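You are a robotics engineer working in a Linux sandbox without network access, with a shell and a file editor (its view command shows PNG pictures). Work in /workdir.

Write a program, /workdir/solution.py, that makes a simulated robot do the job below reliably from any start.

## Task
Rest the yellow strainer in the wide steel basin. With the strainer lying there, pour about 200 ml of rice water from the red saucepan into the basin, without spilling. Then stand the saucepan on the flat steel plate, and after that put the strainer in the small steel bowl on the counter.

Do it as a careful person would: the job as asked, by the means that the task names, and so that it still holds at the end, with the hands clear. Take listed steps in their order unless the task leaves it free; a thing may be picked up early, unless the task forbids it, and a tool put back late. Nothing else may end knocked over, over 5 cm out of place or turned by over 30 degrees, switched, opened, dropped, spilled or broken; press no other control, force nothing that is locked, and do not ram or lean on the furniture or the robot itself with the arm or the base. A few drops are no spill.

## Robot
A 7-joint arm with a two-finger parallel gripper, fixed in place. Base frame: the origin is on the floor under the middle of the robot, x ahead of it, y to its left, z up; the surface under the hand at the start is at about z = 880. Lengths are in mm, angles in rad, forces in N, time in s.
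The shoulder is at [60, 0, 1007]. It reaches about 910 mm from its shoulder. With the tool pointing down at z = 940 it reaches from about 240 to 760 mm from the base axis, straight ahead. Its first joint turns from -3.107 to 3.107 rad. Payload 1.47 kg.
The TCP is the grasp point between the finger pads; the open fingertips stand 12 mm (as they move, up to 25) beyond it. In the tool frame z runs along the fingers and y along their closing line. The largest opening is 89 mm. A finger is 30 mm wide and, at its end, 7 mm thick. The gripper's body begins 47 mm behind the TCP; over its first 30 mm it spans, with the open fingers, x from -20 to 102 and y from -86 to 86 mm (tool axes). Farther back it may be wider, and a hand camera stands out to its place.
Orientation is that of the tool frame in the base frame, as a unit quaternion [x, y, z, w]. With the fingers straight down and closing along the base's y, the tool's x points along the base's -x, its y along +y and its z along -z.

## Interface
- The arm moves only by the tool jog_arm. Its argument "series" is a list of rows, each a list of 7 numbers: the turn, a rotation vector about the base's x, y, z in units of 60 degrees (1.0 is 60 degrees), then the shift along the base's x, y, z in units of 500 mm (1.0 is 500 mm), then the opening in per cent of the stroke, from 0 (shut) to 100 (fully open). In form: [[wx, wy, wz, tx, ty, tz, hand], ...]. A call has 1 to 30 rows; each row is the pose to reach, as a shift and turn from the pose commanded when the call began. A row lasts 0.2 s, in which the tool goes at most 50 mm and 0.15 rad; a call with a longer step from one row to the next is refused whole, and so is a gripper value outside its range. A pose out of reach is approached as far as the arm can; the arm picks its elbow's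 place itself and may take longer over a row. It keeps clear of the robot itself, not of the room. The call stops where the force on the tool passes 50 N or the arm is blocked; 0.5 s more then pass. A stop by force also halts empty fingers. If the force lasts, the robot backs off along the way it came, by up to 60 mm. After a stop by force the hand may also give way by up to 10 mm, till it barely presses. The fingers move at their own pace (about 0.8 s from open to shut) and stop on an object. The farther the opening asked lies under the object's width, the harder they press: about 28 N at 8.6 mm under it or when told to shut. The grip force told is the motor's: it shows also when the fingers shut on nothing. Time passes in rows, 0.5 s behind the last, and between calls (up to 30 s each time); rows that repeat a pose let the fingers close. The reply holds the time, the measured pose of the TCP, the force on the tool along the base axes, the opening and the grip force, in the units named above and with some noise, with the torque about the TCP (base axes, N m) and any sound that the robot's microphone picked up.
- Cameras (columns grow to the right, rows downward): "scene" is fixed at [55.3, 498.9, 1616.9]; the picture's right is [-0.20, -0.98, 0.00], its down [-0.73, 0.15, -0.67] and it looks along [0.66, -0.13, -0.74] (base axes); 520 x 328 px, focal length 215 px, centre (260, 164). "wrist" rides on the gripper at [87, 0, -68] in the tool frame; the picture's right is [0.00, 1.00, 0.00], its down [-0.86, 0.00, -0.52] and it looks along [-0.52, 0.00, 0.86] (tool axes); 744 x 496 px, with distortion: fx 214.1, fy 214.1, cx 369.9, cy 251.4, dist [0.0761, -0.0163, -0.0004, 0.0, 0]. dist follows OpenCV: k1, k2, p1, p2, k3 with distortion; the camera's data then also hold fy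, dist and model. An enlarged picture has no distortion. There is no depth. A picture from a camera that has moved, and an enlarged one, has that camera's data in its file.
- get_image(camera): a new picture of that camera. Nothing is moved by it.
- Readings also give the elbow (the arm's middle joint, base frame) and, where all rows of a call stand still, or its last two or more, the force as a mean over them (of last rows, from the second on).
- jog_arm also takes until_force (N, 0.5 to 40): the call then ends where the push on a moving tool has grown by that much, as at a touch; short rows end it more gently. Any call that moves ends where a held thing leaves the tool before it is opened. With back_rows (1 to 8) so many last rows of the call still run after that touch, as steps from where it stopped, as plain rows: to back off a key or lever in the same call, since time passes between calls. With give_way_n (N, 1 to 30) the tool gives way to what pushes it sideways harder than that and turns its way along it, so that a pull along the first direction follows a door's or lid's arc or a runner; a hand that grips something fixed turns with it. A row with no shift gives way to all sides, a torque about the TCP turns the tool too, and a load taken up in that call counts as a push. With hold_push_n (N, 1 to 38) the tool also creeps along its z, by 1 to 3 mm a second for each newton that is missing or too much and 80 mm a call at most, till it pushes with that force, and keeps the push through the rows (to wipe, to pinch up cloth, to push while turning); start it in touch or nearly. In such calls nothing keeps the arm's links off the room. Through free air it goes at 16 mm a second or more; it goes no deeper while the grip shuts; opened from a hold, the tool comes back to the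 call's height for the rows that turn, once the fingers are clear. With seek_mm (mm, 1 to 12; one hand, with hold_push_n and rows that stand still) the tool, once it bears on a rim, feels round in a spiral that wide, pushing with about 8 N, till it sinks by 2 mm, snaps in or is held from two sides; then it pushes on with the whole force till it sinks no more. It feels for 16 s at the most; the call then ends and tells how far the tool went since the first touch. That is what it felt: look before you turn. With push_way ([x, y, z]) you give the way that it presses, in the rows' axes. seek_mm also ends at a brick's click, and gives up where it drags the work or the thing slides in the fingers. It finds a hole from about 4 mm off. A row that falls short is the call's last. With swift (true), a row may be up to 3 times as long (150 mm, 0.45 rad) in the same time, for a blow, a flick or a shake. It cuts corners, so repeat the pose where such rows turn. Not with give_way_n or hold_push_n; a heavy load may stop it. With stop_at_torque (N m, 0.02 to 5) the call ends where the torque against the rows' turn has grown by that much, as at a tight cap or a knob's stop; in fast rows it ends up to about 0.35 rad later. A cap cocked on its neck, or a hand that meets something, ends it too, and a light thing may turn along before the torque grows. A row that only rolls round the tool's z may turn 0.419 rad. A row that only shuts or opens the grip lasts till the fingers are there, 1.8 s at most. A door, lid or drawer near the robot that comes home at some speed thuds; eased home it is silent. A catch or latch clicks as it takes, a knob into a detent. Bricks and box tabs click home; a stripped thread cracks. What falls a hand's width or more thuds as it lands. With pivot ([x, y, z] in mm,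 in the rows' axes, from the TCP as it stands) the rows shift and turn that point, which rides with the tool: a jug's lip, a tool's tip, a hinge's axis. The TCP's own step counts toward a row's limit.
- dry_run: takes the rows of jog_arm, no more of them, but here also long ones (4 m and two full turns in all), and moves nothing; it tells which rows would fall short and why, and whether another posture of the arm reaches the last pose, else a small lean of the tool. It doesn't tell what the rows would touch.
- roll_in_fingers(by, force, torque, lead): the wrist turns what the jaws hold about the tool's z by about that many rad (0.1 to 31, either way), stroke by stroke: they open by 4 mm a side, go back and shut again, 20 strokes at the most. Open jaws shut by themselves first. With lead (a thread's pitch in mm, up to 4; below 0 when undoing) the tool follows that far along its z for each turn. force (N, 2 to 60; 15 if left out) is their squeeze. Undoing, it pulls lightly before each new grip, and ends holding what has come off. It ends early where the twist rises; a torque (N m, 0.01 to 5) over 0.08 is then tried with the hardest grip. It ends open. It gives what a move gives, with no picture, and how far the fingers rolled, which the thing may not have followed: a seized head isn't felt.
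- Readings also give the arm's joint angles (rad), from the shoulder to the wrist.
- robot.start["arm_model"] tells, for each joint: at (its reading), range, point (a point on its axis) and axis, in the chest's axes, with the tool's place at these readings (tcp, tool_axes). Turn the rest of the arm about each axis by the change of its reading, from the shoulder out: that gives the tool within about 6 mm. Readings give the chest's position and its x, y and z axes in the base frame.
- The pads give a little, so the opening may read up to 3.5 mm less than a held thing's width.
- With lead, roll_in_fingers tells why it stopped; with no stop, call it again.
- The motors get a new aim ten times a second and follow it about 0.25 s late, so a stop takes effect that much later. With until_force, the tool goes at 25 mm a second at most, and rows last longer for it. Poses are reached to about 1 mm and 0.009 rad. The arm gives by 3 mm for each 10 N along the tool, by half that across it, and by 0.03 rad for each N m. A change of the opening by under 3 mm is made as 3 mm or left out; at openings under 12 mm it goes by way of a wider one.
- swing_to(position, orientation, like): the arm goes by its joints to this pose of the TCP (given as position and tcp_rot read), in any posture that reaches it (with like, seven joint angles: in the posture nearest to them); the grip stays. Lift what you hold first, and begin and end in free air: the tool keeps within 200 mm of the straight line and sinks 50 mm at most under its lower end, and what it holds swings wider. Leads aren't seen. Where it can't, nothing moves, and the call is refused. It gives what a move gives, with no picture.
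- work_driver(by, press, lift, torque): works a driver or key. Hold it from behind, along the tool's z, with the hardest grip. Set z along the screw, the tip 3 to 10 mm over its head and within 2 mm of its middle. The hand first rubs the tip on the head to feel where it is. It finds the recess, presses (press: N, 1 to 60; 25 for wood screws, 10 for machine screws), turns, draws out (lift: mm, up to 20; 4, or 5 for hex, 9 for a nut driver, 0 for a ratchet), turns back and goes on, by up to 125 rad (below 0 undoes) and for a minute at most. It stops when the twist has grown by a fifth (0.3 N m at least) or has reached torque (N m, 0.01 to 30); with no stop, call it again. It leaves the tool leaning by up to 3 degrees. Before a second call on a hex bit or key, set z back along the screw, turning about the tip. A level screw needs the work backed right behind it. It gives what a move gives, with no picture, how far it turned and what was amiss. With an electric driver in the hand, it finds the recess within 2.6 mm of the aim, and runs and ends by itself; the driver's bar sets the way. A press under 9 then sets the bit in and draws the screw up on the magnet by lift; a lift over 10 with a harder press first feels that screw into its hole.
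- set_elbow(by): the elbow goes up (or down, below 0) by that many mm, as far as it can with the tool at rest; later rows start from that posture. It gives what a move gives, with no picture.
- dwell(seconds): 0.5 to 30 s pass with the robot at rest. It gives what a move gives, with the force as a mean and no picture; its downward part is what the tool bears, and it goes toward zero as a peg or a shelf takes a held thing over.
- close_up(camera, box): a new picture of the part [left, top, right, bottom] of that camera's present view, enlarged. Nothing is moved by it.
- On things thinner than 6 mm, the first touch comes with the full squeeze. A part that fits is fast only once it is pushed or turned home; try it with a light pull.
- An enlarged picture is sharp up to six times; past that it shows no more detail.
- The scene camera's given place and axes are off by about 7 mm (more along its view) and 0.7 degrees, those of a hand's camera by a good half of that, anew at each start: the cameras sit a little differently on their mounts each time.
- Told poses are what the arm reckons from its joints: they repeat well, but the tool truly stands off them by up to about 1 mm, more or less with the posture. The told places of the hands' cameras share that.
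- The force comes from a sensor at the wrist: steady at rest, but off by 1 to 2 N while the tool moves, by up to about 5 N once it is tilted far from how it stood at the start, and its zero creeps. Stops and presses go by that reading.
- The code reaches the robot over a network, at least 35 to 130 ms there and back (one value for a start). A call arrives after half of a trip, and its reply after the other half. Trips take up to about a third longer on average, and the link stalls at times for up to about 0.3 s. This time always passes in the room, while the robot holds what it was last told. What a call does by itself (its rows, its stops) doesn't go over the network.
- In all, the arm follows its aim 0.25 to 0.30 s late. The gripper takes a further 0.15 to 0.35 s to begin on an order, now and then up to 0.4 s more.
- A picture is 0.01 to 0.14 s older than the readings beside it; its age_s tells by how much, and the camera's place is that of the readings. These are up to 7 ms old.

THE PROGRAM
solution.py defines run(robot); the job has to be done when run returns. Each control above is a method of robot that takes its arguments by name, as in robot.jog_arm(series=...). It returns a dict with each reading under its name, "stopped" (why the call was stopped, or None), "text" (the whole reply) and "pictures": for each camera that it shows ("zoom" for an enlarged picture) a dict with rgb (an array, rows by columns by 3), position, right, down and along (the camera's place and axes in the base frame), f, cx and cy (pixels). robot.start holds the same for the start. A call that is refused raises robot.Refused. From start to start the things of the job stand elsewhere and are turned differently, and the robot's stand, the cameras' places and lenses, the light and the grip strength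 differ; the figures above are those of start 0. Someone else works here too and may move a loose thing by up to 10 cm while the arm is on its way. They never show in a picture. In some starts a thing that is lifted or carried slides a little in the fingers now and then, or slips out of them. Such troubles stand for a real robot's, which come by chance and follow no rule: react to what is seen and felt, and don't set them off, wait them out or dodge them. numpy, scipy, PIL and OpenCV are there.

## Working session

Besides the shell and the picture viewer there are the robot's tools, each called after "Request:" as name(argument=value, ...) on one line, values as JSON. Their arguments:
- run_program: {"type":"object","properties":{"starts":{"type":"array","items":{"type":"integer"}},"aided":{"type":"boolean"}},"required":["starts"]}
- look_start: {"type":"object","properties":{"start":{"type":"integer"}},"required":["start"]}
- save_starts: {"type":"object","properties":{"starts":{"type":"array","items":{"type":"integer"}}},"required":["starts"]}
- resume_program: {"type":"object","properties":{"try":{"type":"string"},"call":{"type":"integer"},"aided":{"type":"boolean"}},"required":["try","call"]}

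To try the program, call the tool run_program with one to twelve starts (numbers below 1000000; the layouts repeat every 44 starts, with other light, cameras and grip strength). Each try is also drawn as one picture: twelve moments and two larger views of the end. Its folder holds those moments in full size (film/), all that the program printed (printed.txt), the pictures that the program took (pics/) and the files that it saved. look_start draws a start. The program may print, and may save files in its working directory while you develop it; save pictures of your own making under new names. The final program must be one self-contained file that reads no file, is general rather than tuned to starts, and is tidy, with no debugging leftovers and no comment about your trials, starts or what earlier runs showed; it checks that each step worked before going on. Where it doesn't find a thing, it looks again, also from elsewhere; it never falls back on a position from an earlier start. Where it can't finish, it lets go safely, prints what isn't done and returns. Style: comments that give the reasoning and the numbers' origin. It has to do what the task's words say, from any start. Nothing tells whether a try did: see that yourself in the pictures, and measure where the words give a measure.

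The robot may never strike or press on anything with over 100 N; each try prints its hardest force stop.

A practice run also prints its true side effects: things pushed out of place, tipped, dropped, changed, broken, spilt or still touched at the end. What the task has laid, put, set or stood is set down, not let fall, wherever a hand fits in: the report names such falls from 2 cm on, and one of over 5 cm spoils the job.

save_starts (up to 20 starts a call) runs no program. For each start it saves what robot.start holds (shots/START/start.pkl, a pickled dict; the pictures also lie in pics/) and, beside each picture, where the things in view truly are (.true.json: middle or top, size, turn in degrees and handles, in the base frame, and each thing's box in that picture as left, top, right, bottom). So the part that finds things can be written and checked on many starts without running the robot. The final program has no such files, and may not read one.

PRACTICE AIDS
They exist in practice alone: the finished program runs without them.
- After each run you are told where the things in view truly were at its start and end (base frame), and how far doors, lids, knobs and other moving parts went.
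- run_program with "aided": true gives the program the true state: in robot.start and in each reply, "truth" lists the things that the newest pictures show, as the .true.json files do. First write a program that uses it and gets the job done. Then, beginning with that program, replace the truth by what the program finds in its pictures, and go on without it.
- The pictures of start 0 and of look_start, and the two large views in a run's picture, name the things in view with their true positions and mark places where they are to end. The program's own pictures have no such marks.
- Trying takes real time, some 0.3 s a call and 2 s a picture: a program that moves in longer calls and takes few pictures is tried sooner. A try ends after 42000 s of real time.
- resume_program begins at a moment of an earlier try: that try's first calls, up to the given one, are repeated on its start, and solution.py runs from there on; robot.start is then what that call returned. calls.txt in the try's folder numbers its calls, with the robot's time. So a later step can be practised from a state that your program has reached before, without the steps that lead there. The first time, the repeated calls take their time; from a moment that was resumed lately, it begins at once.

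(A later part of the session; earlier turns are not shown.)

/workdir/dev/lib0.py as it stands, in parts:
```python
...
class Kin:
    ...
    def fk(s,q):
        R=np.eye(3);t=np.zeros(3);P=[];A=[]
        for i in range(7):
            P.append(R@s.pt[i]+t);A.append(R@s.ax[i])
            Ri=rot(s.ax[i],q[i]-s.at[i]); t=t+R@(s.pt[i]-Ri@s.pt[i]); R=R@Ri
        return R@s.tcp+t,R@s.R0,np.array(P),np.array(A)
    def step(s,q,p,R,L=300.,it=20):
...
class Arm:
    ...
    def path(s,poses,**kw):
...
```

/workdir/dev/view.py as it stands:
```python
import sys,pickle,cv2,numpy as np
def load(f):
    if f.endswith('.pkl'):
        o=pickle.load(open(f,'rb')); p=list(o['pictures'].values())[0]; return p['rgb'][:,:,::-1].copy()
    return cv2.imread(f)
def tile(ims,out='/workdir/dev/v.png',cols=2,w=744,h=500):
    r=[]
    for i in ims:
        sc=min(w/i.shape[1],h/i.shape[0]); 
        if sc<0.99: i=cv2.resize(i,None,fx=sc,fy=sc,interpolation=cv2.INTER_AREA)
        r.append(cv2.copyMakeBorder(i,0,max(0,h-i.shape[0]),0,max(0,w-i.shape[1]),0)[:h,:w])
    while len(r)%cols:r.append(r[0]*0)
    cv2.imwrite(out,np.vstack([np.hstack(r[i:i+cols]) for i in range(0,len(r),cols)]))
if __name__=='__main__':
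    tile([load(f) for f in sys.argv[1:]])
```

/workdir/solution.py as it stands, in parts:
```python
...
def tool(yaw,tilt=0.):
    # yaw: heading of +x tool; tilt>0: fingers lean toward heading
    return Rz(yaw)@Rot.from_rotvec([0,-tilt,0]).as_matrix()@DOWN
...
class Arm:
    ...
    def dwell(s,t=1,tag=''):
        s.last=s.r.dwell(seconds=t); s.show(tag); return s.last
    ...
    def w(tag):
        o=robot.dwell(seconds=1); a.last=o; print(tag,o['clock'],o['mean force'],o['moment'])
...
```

```bash
cd /workdir
cat > dev/t2.py <<'E'
import sys;sys.path.insert(0,'/workdir/dev')
from lib0 import *
np.set_printoptions(precision=3,suppress=True,linewidth=170)
k=Kin(pickle.load(open('shots/17/start.pkl','rb')))
L=pickle.load(open('runs/009_start17/log.pkl','rb'))
def sw(q):
    p,R,P,A=k.fk(q); s=P[1]; w=P[5]-s; w/=np.linalg.norm(w); e=P[3]-s; e-=w*(e@w); up=Z-w*w[2]
    return np.arctan2(np.cross(up,e)@w,up@e)
for q0,(p0,R0),ch,q1,txt in L:
    q=np.array(q0)
    if 'stopped' in txt or 'out of' in txt or np.abs(q-q1).max()<0.05: continue
    for p,R in ch: q=k.step(q,p,R)
    print(len(ch),np.array(q0),np.array(q1),q-q1,'swivel',np.array([sw(q0),sw(q1),sw(q)]))
E
python3 dev/t2.py
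```

```text
8 [ 0.131 -0.649  0.019  2.128 -0.068  1.169  0.162] [-0.11  -0.237 -0.407  1.799 -0.093  1.363 -0.005] [ 0.017 -0.005 -0.014  0.002 -0.005 -0.001  0.003] swivel [-0.025  0.139  0.147]
5 [-1.019  0.934 -0.56   0.419  0.466  1.824 -0.113] [-0.918  0.894 -0.538  0.918  0.424  1.403 -0.215] [ 0.081  0.049 -0.2   -0.004  0.166  0.036 -0.06 ] swivel [-0.511 -0.428 -0.6  ]
8 [-1.058  1.    -0.492  0.459  0.421  1.709 -0.143] [-0.19  -0.201 -0.445  2.011 -0.309  1.026  0.667] [ 24.051  58.036  59.125 -19.491  51.957   3.183 -71.702] swivel [-0.446  0.111  1.819]
5 [-0.19  -0.201 -0.445  2.011 -0.309  1.026  0.667] [-0.211 -0.145 -0.464  2.206 -0.326  0.78   0.702] [ 0.007 -0.002 -0.005  0.001 -0.008  0.004  0.01 ] swivel [0.111 0.074 0.076]
6 [-0.213 -0.127 -0.468  2.231 -0.326  0.742  0.705] [-0.202 -0.199 -0.429  1.953 -0.293  1.086  0.648] [ 0.009  0.003 -0.007 -0.004 -0.002  0.002  0.002] swivel [0.064 0.109 0.109]
12 [-0.202 -0.199 -0.429  1.953 -0.293  1.086  0.648] [ 0.284 -0.29   0.11   2.012 -0.161  1.459  0.232] [ 0.032  0.003 -0.03  -0.001 -0.005  0.001  0.008] swivel [ 0.109 -0.045 -0.033]
3 [ 0.284 -0.29   0.11   2.012 -0.161  1.459  0.232] [ 0.29  -0.272  0.129  2.225 -0.164  1.234  0.295] [ 0.003  0.007 -0.004 -0.006  0.001  0.002  0.001] swivel [-0.045 -0.043 -0.041]
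3 [ 0.29  -0.272  0.129  2.225 -0.164  1.234  0.295] [ 0.272 -0.225  0.117  2.356 -0.188  1.058  0.307] [ 0.003  0.003 -0.003 -0.004  0.001  0.    -0.   ] swivel [-0.043 -0.03  -0.029]
4 [ 0.271 -0.229  0.113  2.356 -0.183  1.056  0.302] [ 0.274 -0.253  0.112  2.321 -0.169  1.112  0.284] [ 0.     0.008  0.003 -0.007 -0.009  0.005  0.009] swivel [-0.03  -0.033 -0.033]
6 [ 0.274 -0.253  0.112  2.321 -0.169  1.112  0.284] [ 0.272 -0.302  0.119  2.107 -0.157  1.368  0.244] [ 0.004  0.011 -0.005 -0.009 -0.001  0.007  0.   ] swivel [-0.033 -0.048 -0.044]
13 [ 0.272 -0.3    0.117  2.108 -0.157  1.368  0.244] [ 0.176 -0.668 -0.194  2.388 -0.312  1.388 -0.098] [-0.041  0.014  0.033 -0.006  0.019 -0.005 -0.02 ] swivel [-0.047  0.199  0.162]
```

```bash
cd /workdir
mkdir -p src; cat > src/10_geom.py <<'E'
# ---------------------------------------------------------------- frames

X, Y, Z = np.eye(3)
DOWN = np.diag([1.0, -1.0, -1.0, 1.0])      # fingers down, camera side toward +x


class Trouble(Exception):
    """A step did not work; the text says why."""


def shift(v):
    T = np.eye(4)
    T[:3, 3] = v
    return T


def turn(rotvec):
    T = np.eye(4)
    T[:3, :3] = Rotation.from_rotvec(rotvec).as_matrix()
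    return T


def apply(T, points):
    """Points (..., 3) given in the frame T, in T's parent frame; T may be a stack."""
    points = np.asarray(points, float)
    if T.ndim == 2:
        return points @ T[:3, :3].T + T[:3, 3]
    return points @ np.swapaxes(T[..., :3, :3], -1, -2) + T[..., None, :3, 3]


def standing(xy, heading=0.0, z=COUNTER):
    """The frame of an upright thing."""
    return shift([xy[0], xy[1], z]) @ turn(heading * Z)


def heading_of(T):
    return np.arctan2(T[1, 0], T[0, 0])


def tilt_of(T):
    return np.arccos(np.clip(T[2, 2], -1, 1))


def angle_between(A, B):
    return np.arccos(np.clip((np.trace(A[:3, :3].T @ B[:3, :3]) - 1) / 2, -1, 1))


def wrap(angle):
    return (angle + np.pi) % (2 * np.pi) - np.pi


def circle(radius, z=0.0, n=72):
    a = np.arange(n) * 2 * np.pi / n
    return np.stack([radius * np.cos(a), radius * np.sin(a), np.full(n, float(z))], -1)


def segment(a, b, n):
    return np.linspace(np.asarray(a, float), np.asarray(b, float), n)


def polar(point):
    """Azimuth and distance of a point, seen from above the shoulder."""
    dx, dy = point[0] - SHOULDER[0], point[1] - SHOULDER[1]
    return np.arctan2(dy, dx), np.hypot(dx, dy)


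def to_arm_terms(T):
    """Tool poses as (azimuth, radius, z, twist against the azimuth, two leans).

    A straight line in these terms goes round the robot, never winds the last joint
    through its gap, and keeps a level load level.
    """
    dx, dy = T[..., 0, 3] - SHOULDER[0], T[..., 1, 3] - SHOULDER[1]
    azimuth = np.arctan2(dy, dx)
    R = T[..., :3, :3] @ DOWN[:3, :3]
    heading = np.arctan2(R[..., 1, 0] - R[..., 0, 1], R[..., 0, 0] + R[..., 1, 1])
    lean = (Rotation.from_rotvec(-heading[..., None] * Z) * Rotation.from_matrix(R)).as_rotvec()
    return np.stack([azimuth, np.hypot(dx, dy), T[..., 2, 3], wrap(heading - azimuth),
                     lean[..., 0], lean[..., 1]], -1)


def from_arm_terms(terms):
    azimuth, radius, z, twist, lean_x, lean_y = np.moveaxis(terms, -1, 0)
    R = (Rotation.from_rotvec((azimuth + twist)[..., None] * Z)
         * Rotation.from_rotvec(np.stack([lean_x, lean_y, 0 * z], -1))).as_matrix()
    T = np.zeros(z.shape + (4, 4))
    T[..., :3, :3] = R @ DOWN[:3, :3]
    T[..., 0, 3] = SHOULDER[0] + radius * np.cos(azimuth)
    T[..., 1, 3] = SHOULDER[1] + radius * np.sin(azimuth)
    T[..., 2, 3], T[..., 3, 3] = z, 1
    return T


def line(A, B):
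    """The straight way between two poses, as a function of fractions from 0 to 1."""
    rotvec = Rotation.from_matrix(B[:3, :3] @ A[:3, :3].T).as_rotvec()

    def way(fractions):
        T = np.tile(np.eye(4), (len(fractions), 1, 1))
        T[:, :3, :3] = Rotation.from_rotvec(np.outer(fractions, rotvec)).as_matrix() @ A[:3, :3]
        T[:, :3, 3] = A[:3, 3] + np.outer(fractions, B[:3, 3] - A[:3, 3])
        return T
    return way


def arc(A, B):
    """The way round the robot between two poses, as a function of fractions."""
    a, b = to_arm_terms(A), to_arm_terms(B)
    return lambda fractions: from_arm_terms(a + np.outer(fractions, b - a))


def steps_needed(way, mm, rad):
    """How many even steps keep each one under these sizes."""
    T = way(np.linspace(0, 1, 13))
    length = np.linalg.norm(np.diff(T[:, :3, 3], axis=0), axis=1).max() * 12
    angle = max(angle_between(A, B) for A, B in zip(T, T[1:])) * 12
    return max(1, int(np.ceil(max(length / mm, angle / rad))))


def sampled(ways, mm=45.0, rad=0.2):
    return np.concatenate([way(np.linspace(0, 1, steps_needed(way, mm, rad) + 1)[1:])
                           for way in ways])
E
cat > src/20_kin.py <<'E'
# ---------------------------------------------------------------- the arm's reach

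class Kinematics:
    """The arm as robot.start describes it; every method works on stacks of postures."""

    def __init__(self, start):
        model = start["arm_model"]
        chest = np.array(start["chest axes"]).T
        origin = np.array(start["chest position"])
        self.zero = np.array(model["at"])
        self.limits = np.array(model["range"])
        self.limits[3, 0] = STRETCHED
        self.points = np.array(model["point"]) @ chest.T + origin
        axes = np.array(model["axis"]) @ chest.T
        self.axes = axes / np.linalg.norm(axes, axis=1, keepdims=True)
        self.cross = [np.cross(np.eye(3), axis) for axis in self.axes]
        self.tool = shift(chest @ model["tcp"] + origin)
        self.tool[:3, :3] = Rotation.from_matrix(chest @ np.array(model["tool_axes"]).T).as_matrix()

    def forward(self, q):
        """Tool poses, and a point on and the direction of each joint's axis."""
        T = np.tile(np.eye(4), (len(q), 1, 1))
        points, axes = np.empty((2, len(q), 7, 3))
        for i, K in enumerate(self.cross):
            points[:, i] = T[:, :3, :3] @ self.points[i] + T[:, :3, 3]
            axes[:, i] = T[:, :3, :3] @ self.axes[i]
            angle = (q[:, i] - self.zero[i])[:, None, None]
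            T[:, :3, :3] = T[:, :3, :3] @ (np.eye(3) + np.sin(angle) * K + (1 - np.cos(angle)) * K @ K)
            T[:, :3, 3] = points[:, i] - T[:, :3, :3] @ self.points[i]
        return T @ self.tool, points, axes

    def step(self, q, goals, rounds=2):
        """Least joint motion toward the goals, which is how the robot follows rows."""
        for _ in range(rounds):
            T, points, axes = self.forward(q)
            # 300 mm, a link's length, makes shifts and turns comparable.
            move = (goals[:, :3, 3] - T[:, :3, 3]) / 300
            spin = np.cross(T[:, :3, :3], goals[:, :3, :3], axis=1).sum(2) / 2
            J = np.concatenate([np.cross(axes, T[:, None, :3, 3] - points) / 300, axes], 2)
            error = np.concatenate([move, spin], 1)[..., None]
            change = (J @ np.linalg.solve(np.swapaxes(J, 1, 2) @ J + 1e-3 * np.eye(6), error))[..., 0]
            q = q + change / np.maximum(1, np.abs(change).max(1, keepdims=True) / 0.5)
            q[:, 3] = np.maximum(q[:, 3], STRETCHED + 0.02)
        return q

    def natural(self, goals):
        """Elbow-up postures for these poses, led there from the middle of the reach."""
        terms = to_arm_terms(goals)
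        q = np.tile([0.0, 0.0, 0.0, 1.6, 0.0, 1.54, 0.0], (len(goals), 1))
        q[:, 0], q[:, 6] = terms[:, 0], -terms[:, 3]
        begin = to_arm_terms(self.forward(q)[0])
        begin[:, 3] = terms[:, 3]
        for fraction in np.linspace(0, 1, 7)[1:]:
            q = self.step(q, from_arm_terms(begin + fraction * (terms - begin)), 1)
        return self.step(q, goals, 3)

    def trace(self, q, poses):
        """The postures that the arm goes through along these poses, from posture q."""
        postures = [np.array([q], float)]
        for T in poses:
            postures.append(self.step(postures[-1], T[None]))
        return np.concatenate(postures[1:])

    def slack(self, q, goals, load=None):
        """How far the postures are from trouble, in rad; 200 mm of clearance counts as 1.

        load holds points of a carried thing, in the tool frame.
        """
        T, points, _ = self.forward(q)
        joints = np.minimum(q - self.limits[:, 0], self.limits[:, 1] - q).min(1)
        missed = np.linalg.norm(T[:, :3, 3] - goals[:, :3, 3], axis=1) > 4
        hand = apply(T, HAND_POINTS)
        if load is not None:
            hand = np.concatenate([hand, apply(T, load)], 1)
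        column = distance_to_segment(hand, SHOULDER - 400 * Z, SHOULDER)
        upper_arm = distance_to_segment(hand, SHOULDER, points[:, 2, None])
        clear = np.minimum(column, upper_arm).min(1) - ARM_RADIUS
        # Elbow and wrist have to stay above what stands on the counter.
        clear = np.minimum(clear, points[:, 3:6, 2].min(1) - ARM_RADIUS - (COUNTER + 90))
        return np.where(missed, -1.0, np.minimum(joints, clear / 200))


def distance_to_segment(points, a, b):
    along = b - a
    t = np.clip(((points - a) * along).sum(-1) / (along * along).sum(-1), 0, 1)
    return np.linalg.norm(points - a - t[..., None] * along, axis=-1)
E
cat > src/30_arm.py <<'E'
# ---------------------------------------------------------------- moving

class Arm:
    """Moves the tool along ways of absolute poses and checks that it got there."""

    def __init__(self, robot):
        self.robot = robot
        self.kinematics = Kinematics(robot.start)
        self.reply = robot.start
        self.pose = self.measured()             # the commanded pose, which rows refer to
        self.opening = STROKE

    def measured(self):
        T = shift(self.reply["position"])
        T[:3, :3] = Rotation.from_quat(self.reply["tcp_rot"]).as_matrix()
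        return T

    @property
    def joints(self):
        return np.array(self.reply["joint angles"])

    @property
    def width(self):
        return self.reply["grip_width"]

    def rows(self, poses):
        turns = Rotation.from_matrix(poses[:, :3, :3] @ self.pose[:3, :3].T).as_rotvec() / (np.pi / 3)
        shifts = (poses[:, :3, 3] - self.pose[:3, 3]) / 500
        return np.c_[turns, shifts, np.full(len(poses), 100 * self.opening / STROKE)].tolist()

    def jog(self, poses, **options):
        """One call. Returns None if it ran through, else why it did not."""
        self.reply = self.robot.jog_arm(series=self.rows(poses), **options)
        reached = self.measured()
        short = (np.linalg.norm(reached[:3, 3] - poses[-1, :3, 3]) > 6
                 or angle_between(reached, poses[-1]) > 0.07)
        why = self.reply["stopped"] or ("fell short" if short else None)
        self.pose = reached if why else poses[-1].copy()
        return why

    def follow(self, ways, pace=BRISK):
        """Run the ways, each call speeding up and slowing down smoothly."""
        for way in ways:
            # A cosine ramp's fastest row is pi/2 times the mean; a call has 30 rows.
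            rows = int(np.ceil(steps_needed(way, *pace) * np.pi / 2))
            calls = int(np.ceil(rows / 30))
            ramp = (1 - np.cos(np.linspace(0, np.pi, int(np.ceil(rows / calls)) + 1)[1:])) / 2
            for i in range(calls):
                why = self.jog(way((i + ramp) / calls))
                if why:
                    raise Trouble(f"a move ended early ({why})")

    def move(self, goal, pace=BRISK):
        self.follow([line(self.pose, goal)], pace)

    def feel(self, goal, force, mm=2.0):
        """Creep toward the goal in rows of that many mm; True if a touch ended it."""
        way = line(self.pose, goal)
        poses = way(np.linspace(0, 1, steps_needed(way, mm, 0.05) + 1)[1:])
        for i in range(0, len(poses), 30):
            why = self.jog(poses[i:i + 30], until_force=force)
            if why == "fell short":
                raise Trouble("a place is out of reach")
            if why:
                return True
        return False

    def grip(self, opening):
        self.opening = opening
        self.jog(self.pose[None])

    def rest(self, seconds):
        """Stand still; returns the mean force on the tool."""
        self.reply = self.robot.dwell(seconds=seconds)
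        return np.array(self.reply["mean force"])

    def slack_along(self, poses, load=None):
        return self.kinematics.slack(self.kinematics.trace(self.joints, poses), poses, load).min()

    def robot_agrees(self, poses):
        """The robot's own check of a way, which knows its true shape and the camera's pole."""
        keep = np.unique(np.linspace(0, len(poses) - 1, 30).round().astype(int))
        try:
            return "would fall short" not in self.robot.dry_run(series=self.rows(poses[keep]))
        except self.robot.Refused:
            return True                          # too long to be checked in one piece

    def swing(self, goal):
        """Go to the goal by the joints, into the elbow-up posture."""
        try:
            self.reply = self.robot.swing_to(
                position=goal[:3, 3].tolist(),
                orientation=Rotation.from_matrix(goal[:3, :3]).as_quat().tolist(),
                like=self.kinematics.natural(goal[None])[0].tolist())
        except self.robot.Refused:
            return False
        self.pose = self.measured()
        return not self.reply["stopped"]

    def picture(self, camera="wrist"):
        return View(self.robot.get_image(camera=camera)["pictures"][camera])

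    def close_up(self, camera, box):
        return View(self.robot.close_up(camera=camera, box=[int(v) for v in box])["pictures"]["zoom"])
E
cat > src/00_head.py <<'E'
import cv2
import numpy as np
from scipy.spatial.transform import Rotation

COUNTER = 880.0
SHOULDER = np.array([60.0, 0.0, 1007.0])
STROKE = 89.0
STRETCHED = 0.40
ARM_RADIUS = 65.0
HAND_POINTS = np.array([[0, 0, 25], [102, 0, -47], [102, 0, -90], [0, 86, -55], [0, -86, -55], [-40, 0, -60], [-45, 0, -150], [45, 0, -150],[0,50,-150],[0,-50,-150]], float)
BRISK = (48.0, 0.14)
E
cat > dev/collect.py <<'E'
import pickle
class View:
    def __init__(s,d): s.d=d
def camera_pose(point, pitch, mount):
    az,_=polar(point)
    T=turn(az*Z)@turn(-pitch*Y)@DOWN
    T[:3,3]=np.asarray(point)-T[:3,:3]@mount
    return T
def at(az,r,z): return np.array([60+r*np.cos(az),r*np.sin(az),z])
def proj(c,P):
    d=np.asarray(P,float)-c['position']; z=d@c['along']; x=d@c['right']/z; y=d@c['down']/z
    k1,k2,p1,p2,k3=c['dist']; r=x*x+y*y; g=1+r*(k1+r*(k2+r*k3))
    return np.stack([c['cx']+c['f']*x*g,c['cy']+c['f']*y*g],-1)
def run(robot):
    a=Arm(robot); w=robot.start['pictures']['wrist']
    mount=apply(np.linalg.inv(a.pose),w['position']); al=a.pose[:3,:3].T@w['along']; nadir=np.arctan2(-al[0],al[2])
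    print('mount',mount.round(1),np.degrees(nadir).round(1))
    az0,_=polar(a.pose[:3,3]); out={}; tr={t['name']:t for t in robot.start['truth']}
    ok=a.swing(camera_pose(at(az0,450,1380),nadir,mount)); print('swing',ok,a.joints,a.reply['clock'])
    def snap(name):
        o=robot.get_image(camera='wrist'); tr.update({t['name']:t for t in o['truth']}); out[name]=dict(pic=o['pictures']['wrist'],truth=dict(tr),pose=a.measured()); return o
    for i,az in enumerate([-0.65,0.2,1.05] if az0<0.2 else [1.05,0.2,-0.65]):
        a.follow([arc(a.pose,camera_pose(at(az,430,1380),nadir,mount))]); snap(f'survey{i}')
    o=robot.get_image(camera='scene'); out['scene']=dict(pic=o['pictures']['scene'],truth=dict(tr),pose=a.measured())
    names=sorted(['strainer','steel basin','saucepan','steel plate','steel bowl'],key=lambda n:polar(tr[n]['centre'])[0],reverse=bool(az0<0.2))
    for n in names:
        t=tr[n]; c=np.array(t['centre']); az,r=polar(c)
        rc=np.clip(r-30,380,680); pitch=nadir+np.arctan2(r-rc,340)-0.2
        try: a.follow([arc(a.pose,camera_pose(at(az,rc,1270),pitch,mount))])
        except Trouble as e: print(n,e,a.reply['text'])
        o=snap(n)
        if n=='saucepan':
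            uv=proj(o['pictures']['wrist'],c+circle(170,30)); lo,hi=np.maximum(uv.min(0),0),np.minimum(uv.max(0),[744,496])
            o=robot.close_up(camera='wrist',box=[int(v) for v in (*lo,*hi)]); out['panzoom']=dict(pic=o['pictures']['zoom'],truth=dict(tr),pose=a.measured())
    print(a.joints); pickle.dump(out,open('data.pkl','wb'))
E
cat src/00_head.py src/10_geom.py src/20_kin.py src/30_arm.py dev/collect.py > solution.py; python3 - <<'E'
import pickle,time
exec(open('/workdir/solution.py').read())
k=Kinematics(pickle.load(open('/workdir/shots/0/start.pkl','rb')))
np.set_printoptions(precision=3,suppress=True,linewidth=170)
G=np.array([camera_pose(at(az,r,z),p,np.array([87,0,-68.])) for az,r,z,p in [(0,450,1380,.54),(1.05,430,1380,.54),(0,380,1270,.1),(0,680,1270,.8)]])
q=k.natural(G);print(q,k.slack(q,G))
t=time.time();k.natural(np.tile(G,(500,1,1)));print(time.time()-t)
print(np.abs(from_arm_terms(to_arm_terms(G))-G).max())
E
```

```text
[[ 0.    -0.5   -0.     1.819  0.     1.282 -0.   ]
 [ 1.05  -0.56   0.     1.86   0.     1.302 -0.   ]
 [ 0.    -0.582 -0.     1.931  0.     1.693 -0.   ]
 [ 0.     0.12   0.     1.713  0.     0.508 -0.   ]] [1.272 1.241 1.228 1.213]
0.15380454063415527
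1.1102230246251565e-16
```

Request:
run_program(starts=[0,5,10], aided=true)

```text
start 0: the program ran to its end; ended at 27 s after 19 calls; force stops 0; side effects: none; picture: runs/012_start0/film.png
truly, at the start (base frame, mm): strainer middle [392.0, -404.0, 900.0], turned 110.0 degrees; steel basin middle [420.0, -96.0, 919.0], turned 165.0 degrees; saucepan middle [742.0, 85.0, 922.0], turned -15.0 degrees; steel plate middle [533.0, 353.0, 890.0], turned 82.0 degrees; steel bowl middle [664.0, -235.0, 906.0], turned -175.0 degrees
truly, at the end (base frame, mm): strainer middle [392.0, -404.0, 900.0], turned 110.0 degrees; steel basin middle [420.0, -96.0, 919.0], turned 165.0 degrees; saucepan middle [742.0, 85.0, 922.0], turned -15.0 degrees; steel plate middle [533.0, 353.0, 890.0], turned 82.0 degrees; steel bowl middle [664.0, -235.0, 906.0], turned -175.0 degrees; teaspoon middle [580.0, -475.0, 887.0], turned 7.0 degrees; comb middle [600.0, -545.0, 882.0], turned -4.0 degrees
truly, parts that move: kitchen scale tare button slides from 0 (shut) to 2 (open) mm: -0 at the start, -0 to -0 on the way, -0 at the end; top drawer unit drawer slides from 0 (shut) to 475 (open) mm: 0 at the start, 0 to 0 on the way, 0 at the end
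mount [ 86.7   0.3 -68.3] 31.2
swing True [-0.051 -0.501 -0.003  1.824 -0.009  1.274  0.009] 3.5
[-0.504 -0.45  -0.284  2.023 -0.176  1.126  0.134]

start 5: the program ran to its end; ended at 26 s after 19 calls; force stops 0; side effects: none; picture: runs/012_start5/film.png
truly, at the start (base frame, mm): strainer middle [302.0, -339.0, 900.0], turned 146.0 degrees; steel basin middle [744.0, -499.0, 921.0], turned 105.0 degrees; saucepan middle [444.0, 120.0, 922.0], turned 180.0 degrees; steel plate middle [443.0, 353.0, 890.0], turned -158.0 degrees; steel bowl middle [577.0, -64.0, 906.0], turned -170.0 degrees
truly, at the end (base frame, mm): strainer middle [302.0, -339.0, 900.0], turned 146.0 degrees; steel basin middle [744.0, -499.0, 921.0], turned 105.0 degrees; saucepan middle [444.0, 120.0, 922.0], turned 180.0 degrees; steel plate middle [443.0, 353.0, 890.0], turned -158.0 degrees; steel bowl middle [577.0, -64.0, 906.0], turned -170.0 degrees
truly, parts that move: kitchen scale tare button slides from 0 (shut) to 2 (open) mm: -0 at the start, -0 to -0 on the way, -0 at the end; top drawer unit drawer slides from 0 (shut) to 475 (open) mm: 0 at the start, 0 to 0 on the way, 0 at the end; dial turns from 0 (shut) to 355 (open) degrees: 1 at the start, 1 to 1 on the way, 1 at the end
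mount [ 86.8   0.3 -67.6] 31.2
swing True [-0.38  -0.497 -0.017  1.817 -0.01   1.281  0.012] 3.8
[-0.389 -0.846 -0.3    2.238 -0.365  1.312  0.328]

start 10: the program ran to its end; ended at 26 s after 19 calls; force stops 0; side effects: none; picture: runs/012_start10/film.png
truly, at the start (base frame, mm): strainer middle [303.0, -484.0, 900.0], turned 102.0 degrees; steel basin middle [321.0, -145.0, 919.0], turned -162.0 degrees; saucepan middle [354.0, 326.0, 922.0], turned 104.0 degrees; steel plate middle [647.0, 382.0, 890.0], turned -166.0 degrees; steel bowl middle [645.0, -270.0, 906.0], turned -140.0 degrees
truly, at the end (base frame, mm): strainer middle [303.0, -484.0, 900.0], turned 102.0 degrees; steel basin middle [321.0, -145.0, 919.0], turned -162.0 degrees; saucepan middle [354.0, 326.0, 922.0], turned 104.0 degrees; steel plate middle [647.0, 382.0, 890.0], turned -166.0 degrees; steel bowl middle [645.0, -270.0, 906.0], turned -140.0 degrees; teaspoon middle [580.0, -475.0, 887.0], turned 7.0 degrees
truly, parts that move: kitchen scale tare button slides from 0 (shut) to 2 (open) mm: -0 at the start, -0 to -0 on the way, -0 at the end
mount [ 86.8   0.4 -68.3] 31.2
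swing True [-0.567 -0.501 -0.01   1.822 -0.007  1.278  0.003] 2.9
[-0.995 -0.367 -0.089  1.972 -0.044  1.107  0.037]
```

```bash
cd /workdir; python3 - <<'E'
import sys,pickle; sys.path.insert(0,'/workdir/dev')
from view import *
d=pickle.load(open('runs/012_start5/data.pkl','rb'))
tile([d[k]['pic']['rgb'][:,:,::-1] for k in ['survey0','survey2','steel basin','panzoom']])
print(d['steel basin']['truth']['steel basin'])
E
```

```text
{'name': 'steel basin', 'centre': [744.0, -499.0, 921.0], 'size': [199.0, 199.0, 79.0], 'yaw': 105.0, 'tilt': 2, 'foot_top_z': [879.0, 964.0]}
```

View /workdir/dev/v.png

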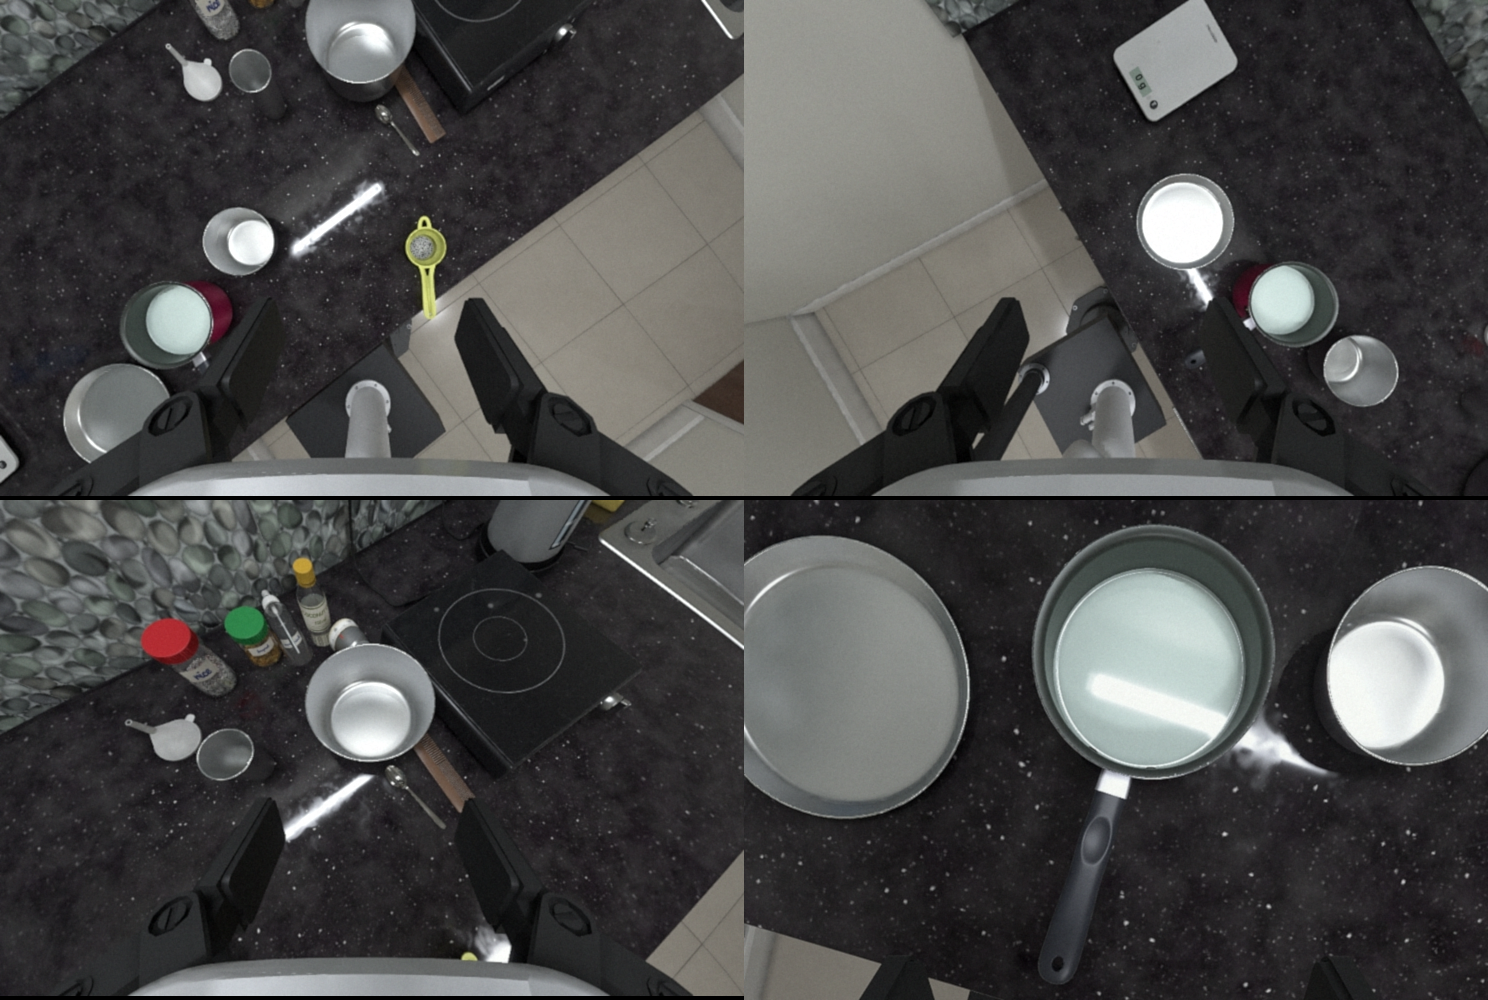

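```bash
cd /workdir; sed -i 's/at(az0,450,1380)/at(az0,450,1400)/; s/\[-0.65,0.2,1.05\] if az0<0.2 else \[1.05,0.2,-0.65\]/[-0.8,-0.15,0.5,1.15][::1 if az0<0.2 else -1]/; s/at(az,430,1380)/at(az,450,1420)/' dev/collect.py; sed -i "s/    print('mount'.*//; s/; print('swing',ok,a.joints,a.reply\['clock'\])/; print('swing failed') if not ok else 0/; s/    print(a.joints); pickle/    pickle/" dev/collect.py; cat src/00_head.py src/10_geom.py src/20_kin.py src/30_arm.py dev/collect.py > solution.py
```

```text
(no output)
```

Request:
run_program(starts=[1,2,3,4,6,7,8,9,11,12,23,27], aided=true)

```text
start 1: the program ran to its end; ended at 25 s after 21 calls; force stops 0; side effects: none; picture: runs/013_start1/film.png
truly, at the start (base frame, mm): strainer middle [520.0, -71.0, 900.0], turned -47.0 degrees; steel basin middle [378.0, 160.0, 919.0], turned -66.0 degrees; saucepan middle [361.0, 541.0, 922.0], turned 53.0 degrees; steel plate middle [232.0, 761.0, 890.0], turned -116.0 degrees; steel bowl middle [496.0, 374.0, 906.0], turned -27.0 degrees
truly, at the end (base frame, mm): strainer middle [520.0, -71.0, 900.0], turned -47.0 degrees; steel basin middle [378.0, 160.0, 919.0], turned -66.0 degrees; saucepan middle [361.0, 541.0, 922.0], turned 53.0 degrees; steel plate middle [232.0, 761.0, 890.0], turned -116.0 degrees; steel bowl middle [496.0, 374.0, 906.0], turned -27.0 degrees; kitchen scale tare button middle [-36.0, 822.0, 899.0], slid to -0.0 (shut 0.0, open 2.0)
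truly, parts that move: kitchen scale tare button slides from 0 (shut) to 2 (open) mm: -0 at the start, -0 to -0 on the way, -0 at the end

start 2: the program ran to its end; ended at 28 s after 21 calls; force stops 0; side effects: none; picture: runs/013_start2/film.png
truly, at the start (base frame, mm): strainer middle [637.0, 150.0, 900.0], turned 29.0 degrees; steel basin middle [428.0, 241.0, 919.0], turned 22.0 degrees; saucepan middle [297.0, 443.0, 922.0], turned 41.0 degrees; steel plate middle [140.0, 701.0, 890.0], turned -78.0 degrees; steel bowl middle [568.0, 420.0, 906.0], turned -32.0 degrees
truly, at the end (base frame, mm): strainer middle [637.0, 150.0, 900.0], turned 29.0 degrees; steel basin middle [428.0, 241.0, 919.0], turned 22.0 degrees; saucepan middle [297.0, 443.0, 922.0], turned 41.0 degrees; steel plate middle [140.0, 701.0, 890.0], turned -78.0 degrees; steel bowl middle [568.0, 420.0, 906.0], turned -32.0 degrees; kitchen scale tare button middle [-36.0, 822.0, 899.0], slid to -0.0 (shut 0.0, open 2.0); kitchen scale middle [-18.0, 923.0, 889.0], turned -43.0 degrees
truly, parts that move: top drawer unit drawer slides from 0 (shut) to 475 (open) mm: 0 at the start, 0 to 0 on the way, 0 at the end; spray button slides from 0 (shut) to 6 (open) mm: -0 at the start, -0 to -0 on the way, -0 at the end; kitchen scale tare button slides from 0 (shut) to 2 (open) mm: -0 at the start, -0 to -0 on the way, -0 at the end

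start 3: the program ran to its end; ended at 29 s after 21 calls; force stops 0; side effects: none; picture: runs/013_start3/film.png
truly, at the start (base frame, mm): strainer middle [391.0, -540.0, 900.0], turned -100.0 degrees; steel basin middle [567.0, -248.0, 919.0], turned 68.0 degrees; saucepan middle [431.0, 60.0, 922.0], turned -164.0 degrees; steel plate middle [375.0, 452.0, 890.0], turned -156.0 degrees; steel bowl middle [809.0, -10.0, 906.0], turned -167.0 degrees
truly, at the end (base frame, mm): strainer middle [391.0, -540.0, 900.0], turned -100.0 degrees; steel basin middle [567.0, -248.0, 919.0], turned 68.0 degrees; saucepan middle [431.0, 60.0, 922.0], turned -164.0 degrees; steel plate middle [375.0, 452.0, 890.0], turned -156.0 degrees; steel bowl middle [809.0, -10.0, 906.0], turned -167.0 degrees; teaspoon middle [630.0, -475.0, 887.0], turned 7.0 degrees; comb middle [650.0, -545.0, 882.0], turned -4.0 degrees
truly, parts that move: kitchen scale tare button slides from 0 (shut) to 2 (open) mm: -0 at the start, -0 to -0 on the way, -0 at the end; top drawer unit drawer slides from 0 (shut) to 475 (open) mm: 0 at the start, 0 to 0 on the way, 0 at the end

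start 4: the program ran to its end; ended at 29 s after 21 calls; force stops 0; side effects: none; picture: runs/013_start4/film.png
truly, at the start (base frame, mm): strainer middle [677.0, -33.0, 900.0], turned 157.0 degrees; steel basin middle [470.0, 180.0, 919.0], turned 73.0 degrees; saucepan middle [346.0, 533.0, 922.0], turned 43.0 degrees; steel plate middle [303.0, 810.0, 890.0], turned 128.0 degrees; steel bowl middle [688.0, 346.0, 906.0], turned -28.0 degrees
truly, at the end (base frame, mm): strainer middle [677.0, -33.0, 900.0], turned 157.0 degrees; steel basin middle [470.0, 180.0, 919.0], turned 73.0 degrees; saucepan middle [346.0, 533.0, 922.0], turned 43.0 degrees; steel plate middle [303.0, 810.0, 890.0], turned 128.0 degrees; steel bowl middle [688.0, 346.0, 906.0], turned -28.0 degrees; kitchen scale tare button middle [-1.0, 858.0, 899.0], slid to -0.0 (shut 0.0, open 2.0)
truly, parts that move: kitchen scale tare button slides from 0 (shut) to 2 (open) mm: -0 at the start, -0 to -0 on the way, -0 at the end

start 6: the program ran to its end; ended at 30 s after 21 calls; force stops 0; side effects: none; picture: runs/013_start6/film.png
truly, at the start (base frame, mm): strainer middle [330.0, -619.0, 900.0], turned -88.0 degrees; steel basin middle [480.0, -191.0, 919.0], turned 157.0 degrees; saucepan middle [508.0, 54.0, 922.0], turned 176.0 degrees; steel plate middle [376.0, 403.0, 890.0], turned -172.0 degrees; steel bowl middle [842.0, 37.0, 906.0], turned 114.0 degrees
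truly, at the end (base frame, mm): strainer middle [330.0, -619.0, 900.0], turned -88.0 degrees; steel basin middle [480.0, -191.0, 919.0], turned 157.0 degrees; saucepan middle [508.0, 54.0, 922.0], turned 176.0 degrees; steel plate middle [376.0, 403.0, 890.0], turned -172.0 degrees; steel bowl middle [842.0, 37.0, 906.0], turned 114.0 degrees
truly, parts that move: kitchen scale tare button slides from 0 (shut) to 2 (open) mm: -0 at the start, -0 to -0 on the way, -0 at the end; top drawer unit drawer slides from 0 (shut) to 475 (open) mm: 0 at the start, 0 to 0 on the way, 0 at the end

start 7: the program ran to its end; ended at 28 s after 21 calls; force stops 0; side effects: none; picture: runs/013_start7/film.png
truly, at the start (base frame, mm): strainer middle [303.0, -497.0, 900.0], turned -37.0 degrees; steel basin middle [341.0, -154.0, 919.0], turned -31.0 degrees; saucepan middle [719.0, 286.0, 922.0], turned 99.0 degrees; steel plate middle [399.0, 298.0, 890.0], turned 58.0 degrees; steel bowl middle [749.0, 4.0, 906.0], turned 109.0 degrees
truly, at the end (base frame, mm): strainer middle [303.0, -497.0, 900.0], turned -37.0 degrees; steel basin middle [341.0, -154.0, 919.0], turned -31.0 degrees; saucepan middle [719.0, 286.0, 922.0], turned 99.0 degrees; steel plate middle [399.0, 298.0, 890.0], turned 58.0 degrees; steel bowl middle [749.0, 4.0, 906.0], turned 109.0 degrees; teaspoon middle [580.0, -475.0, 887.0], turned 7.0 degrees

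start 8: the program ran to its end; ended at 33 s after 21 calls; force stops 0; side effects: none; picture: runs/013_start8/film.png
truly, at the start (base frame, mm): strainer middle [726.0, -173.0, 900.0], turned -60.0 degrees; steel basin middle [526.0, 26.0, 919.0], turned -111.0 degrees; saucepan middle [299.0, 399.0, 922.0], turned -135.0 degrees; steel plate middle [216.0, 733.0, 890.0], turned 134.0 degrees; steel bowl middle [538.0, 551.0, 906.0], turned -105.0 degrees
truly, at the end (base frame, mm): strainer middle [726.0, -173.0, 900.0], turned -60.0 degrees; steel basin middle [526.0, 26.0, 919.0], turned -111.0 degrees; saucepan middle [299.0, 399.0, 922.0], turned -135.0 degrees; steel plate middle [216.0, 733.0, 890.0], turned 134.0 degrees; steel bowl middle [538.0, 551.0, 906.0], turned -105.0 degrees; comb middle [880.0, 39.0, 882.0], turned 41.0 degrees; teaspoon middle [817.0, 75.0, 887.0], turned 52.0 degrees
truly, parts that move: kitchen scale tare button slides from 0 (shut) to 2 (open) mm: -0 at the start, -0 to -0 on the way, -0 at the end

start 9: the program ran to its end; ended at 29 s after 21 calls; force stops 0; side effects: none; picture: runs/013_start9/film.png
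truly, at the start (base frame, mm): strainer middle [579.0, 57.0, 900.0], turned 48.0 degrees; steel basin middle [433.0, 192.0, 919.0], turned 158.0 degrees; saucepan middle [300.0, 399.0, 922.0], turned -135.0 degrees; steel plate middle [36.0, 527.0, 890.0], turned 62.0 degrees; steel bowl middle [593.0, 519.0, 906.0], turned -28.0 degrees
truly, at the end (base frame, mm): strainer middle [579.0, 57.0, 900.0], turned 48.0 degrees; steel basin middle [433.0, 192.0, 919.0], turned 158.0 degrees; saucepan middle [300.0, 399.0, 922.0], turned -135.0 degrees; steel plate middle [36.0, 527.0, 890.0], turned 62.0 degrees; steel bowl middle [593.0, 519.0, 906.0], turned -28.0 degrees; kitchen scale tare button middle [-1.0, 787.0, 899.0], slid to -0.0 (shut 0.0, open 2.0)
truly, parts that move: top drawer unit drawer slides from 0 (shut) to 475 (open) mm: 0 at the start, 0 to 0 on the way, 0 at the end; kitchen scale tare button slides from 0 (shut) to 2 (open) mm: -0 at the start, -0 to -0 on the way, -0 at the end

start 11: the program ran to its end; ended at 28 s after 21 calls; force stops 0; side effects: none; picture: runs/013_start11/film.png
truly, at the start (base frame, mm): strainer middle [420.0, -296.0, 900.0], turned 172.0 degrees; steel basin middle [358.0, -106.0, 919.0], turned 107.0 degrees; saucepan middle [726.0, 322.0, 922.0], turned 80.0 degrees; steel plate middle [482.0, 385.0, 890.0], turned 103.0 degrees; steel bowl middle [756.0, -49.0, 906.0], turned 40.0 degrees
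truly, at the end (base frame, mm): strainer middle [420.0, -296.0, 900.0], turned 172.0 degrees; steel basin middle [358.0, -106.0, 919.0], turned 107.0 degrees; saucepan middle [726.0, 322.0, 922.0], turned 80.0 degrees; steel plate middle [482.0, 385.0, 890.0], turned 103.0 degrees; steel bowl middle [756.0, -49.0, 906.0], turned 40.0 degrees
truly, parts that move: kitchen scale tare button slides from 0 (shut) to 2 (open) mm: -0 at the start, -0 to -0 on the way, -0 at the end

start 12: the program ran to its end; ended at 31 s after 21 calls; force stops 0; side effects: none; picture: runs/013_start12/film.png
truly, at the start (base frame, mm): strainer middle [553.0, 2.0, 900.0], turned 118.0 degrees; steel basin middle [619.0, 287.0, 919.0], turned 140.0 degrees; saucepan middle [256.0, 295.0, 922.0], turned 148.0 degrees; steel plate middle [162.0, 726.0, 890.0], turned 86.0 degrees; steel bowl middle [599.0, 557.0, 906.0], turned 30.0 degrees
truly, at the end (base frame, mm): strainer middle [553.0, 2.0, 900.0], turned 118.0 degrees; steel basin middle [619.0, 287.0, 919.0], turned 140.0 degrees; saucepan middle [256.0, 295.0, 922.0], turned 148.0 degrees; steel plate middle [162.0, 726.0, 890.0], turned 86.0 degrees; steel bowl middle [599.0, 557.0, 906.0], turned 30.0 degrees; kitchen scale tare button middle [-36.0, 822.0, 899.0], slid to -0.0 (shut 0.0, open 2.0); kitchen scale middle [-18.0, 923.0, 889.0], turned -43.0 degrees
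truly, parts that move: spray button slides from 0 (shut) to 6 (open) mm: -0 at the start, -0 to -0 on the way, -0 at the end; kitchen scale tare button slides from 0 (shut) to 2 (open) mm: -0 at the start, -0 to -0 on the way, -0 at the end

start 23: the program ran to its end; ended at 31 s after 21 calls; force stops 0; side effects: none; picture: runs/013_start23/film.png
truly, at the start (base frame, mm): strainer middle [674.0, -182.0, 900.0], turned -57.0 degrees; steel basin middle [350.0, 204.0, 919.0], turned 74.0 degrees; saucepan middle [408.0, 637.0, 922.0], turned -17.0 degrees; steel plate middle [6.0, 613.0, 890.0], turned -129.0 degrees; steel bowl middle [609.0, 372.0, 906.0], turned -179.0 degrees
truly, at the end (base frame, mm): strainer middle [674.0, -182.0, 900.0], turned -57.0 degrees; steel basin middle [350.0, 204.0, 919.0], turned 74.0 degrees; saucepan middle [408.0, 637.0, 922.0], turned -17.0 degrees; steel plate middle [6.0, 613.0, 890.0], turned -129.0 degrees; steel bowl middle [609.0, 372.0, 906.0], turned -179.0 degrees; comb middle [845.0, 75.0, 882.0], turned 41.0 degrees
truly, parts that move: kitchen scale tare button slides from 0 (shut) to 2 (open) mm: -0 at the start, -0 to -0 on the way, -0 at the end

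start 27: the program ran to its end; ended at 29 s after 21 calls; force stops 0; side effects: none; picture: runs/013_start27/film.png
truly, at the start (base frame, mm): strainer middle [647.0, 64.0, 900.0], turned -75.0 degrees; steel basin middle [477.0, 325.0, 919.0], turned -125.0 degrees; saucepan middle [346.0, 490.0, 922.0], turned -134.0 degrees; steel plate middle [250.0, 832.0, 890.0], turned -157.0 degrees; steel bowl middle [671.0, 511.0, 906.0], turned -123.0 degrees
truly, at the end (base frame, mm): strainer middle [647.0, 64.0, 900.0], turned -75.0 degrees; steel basin middle [477.0, 325.0, 919.0], turned -125.0 degrees; saucepan middle [346.0, 490.0, 922.0], turned -134.0 degrees; steel plate middle [250.0, 832.0, 890.0], turned -157.0 degrees; steel bowl middle [671.0, 511.0, 906.0], turned -123.0 degrees; kitchen scale tare button middle [-1.0, 858.0, 899.0], slid to -0.0 (shut 0.0, open 2.0); kitchen scale middle [18.0, 958.0, 889.0], turned -43.0 degrees
truly, parts that move: spray button slides from 0 (shut) to 6 (open) mm: -0 at the start, -0 to -0 on the way, -0 at the end; kitchen scale tare button slides from 0 (shut) to 2 (open) mm: -0 at the start, -0 to -0 on the way, -0 at the end
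```

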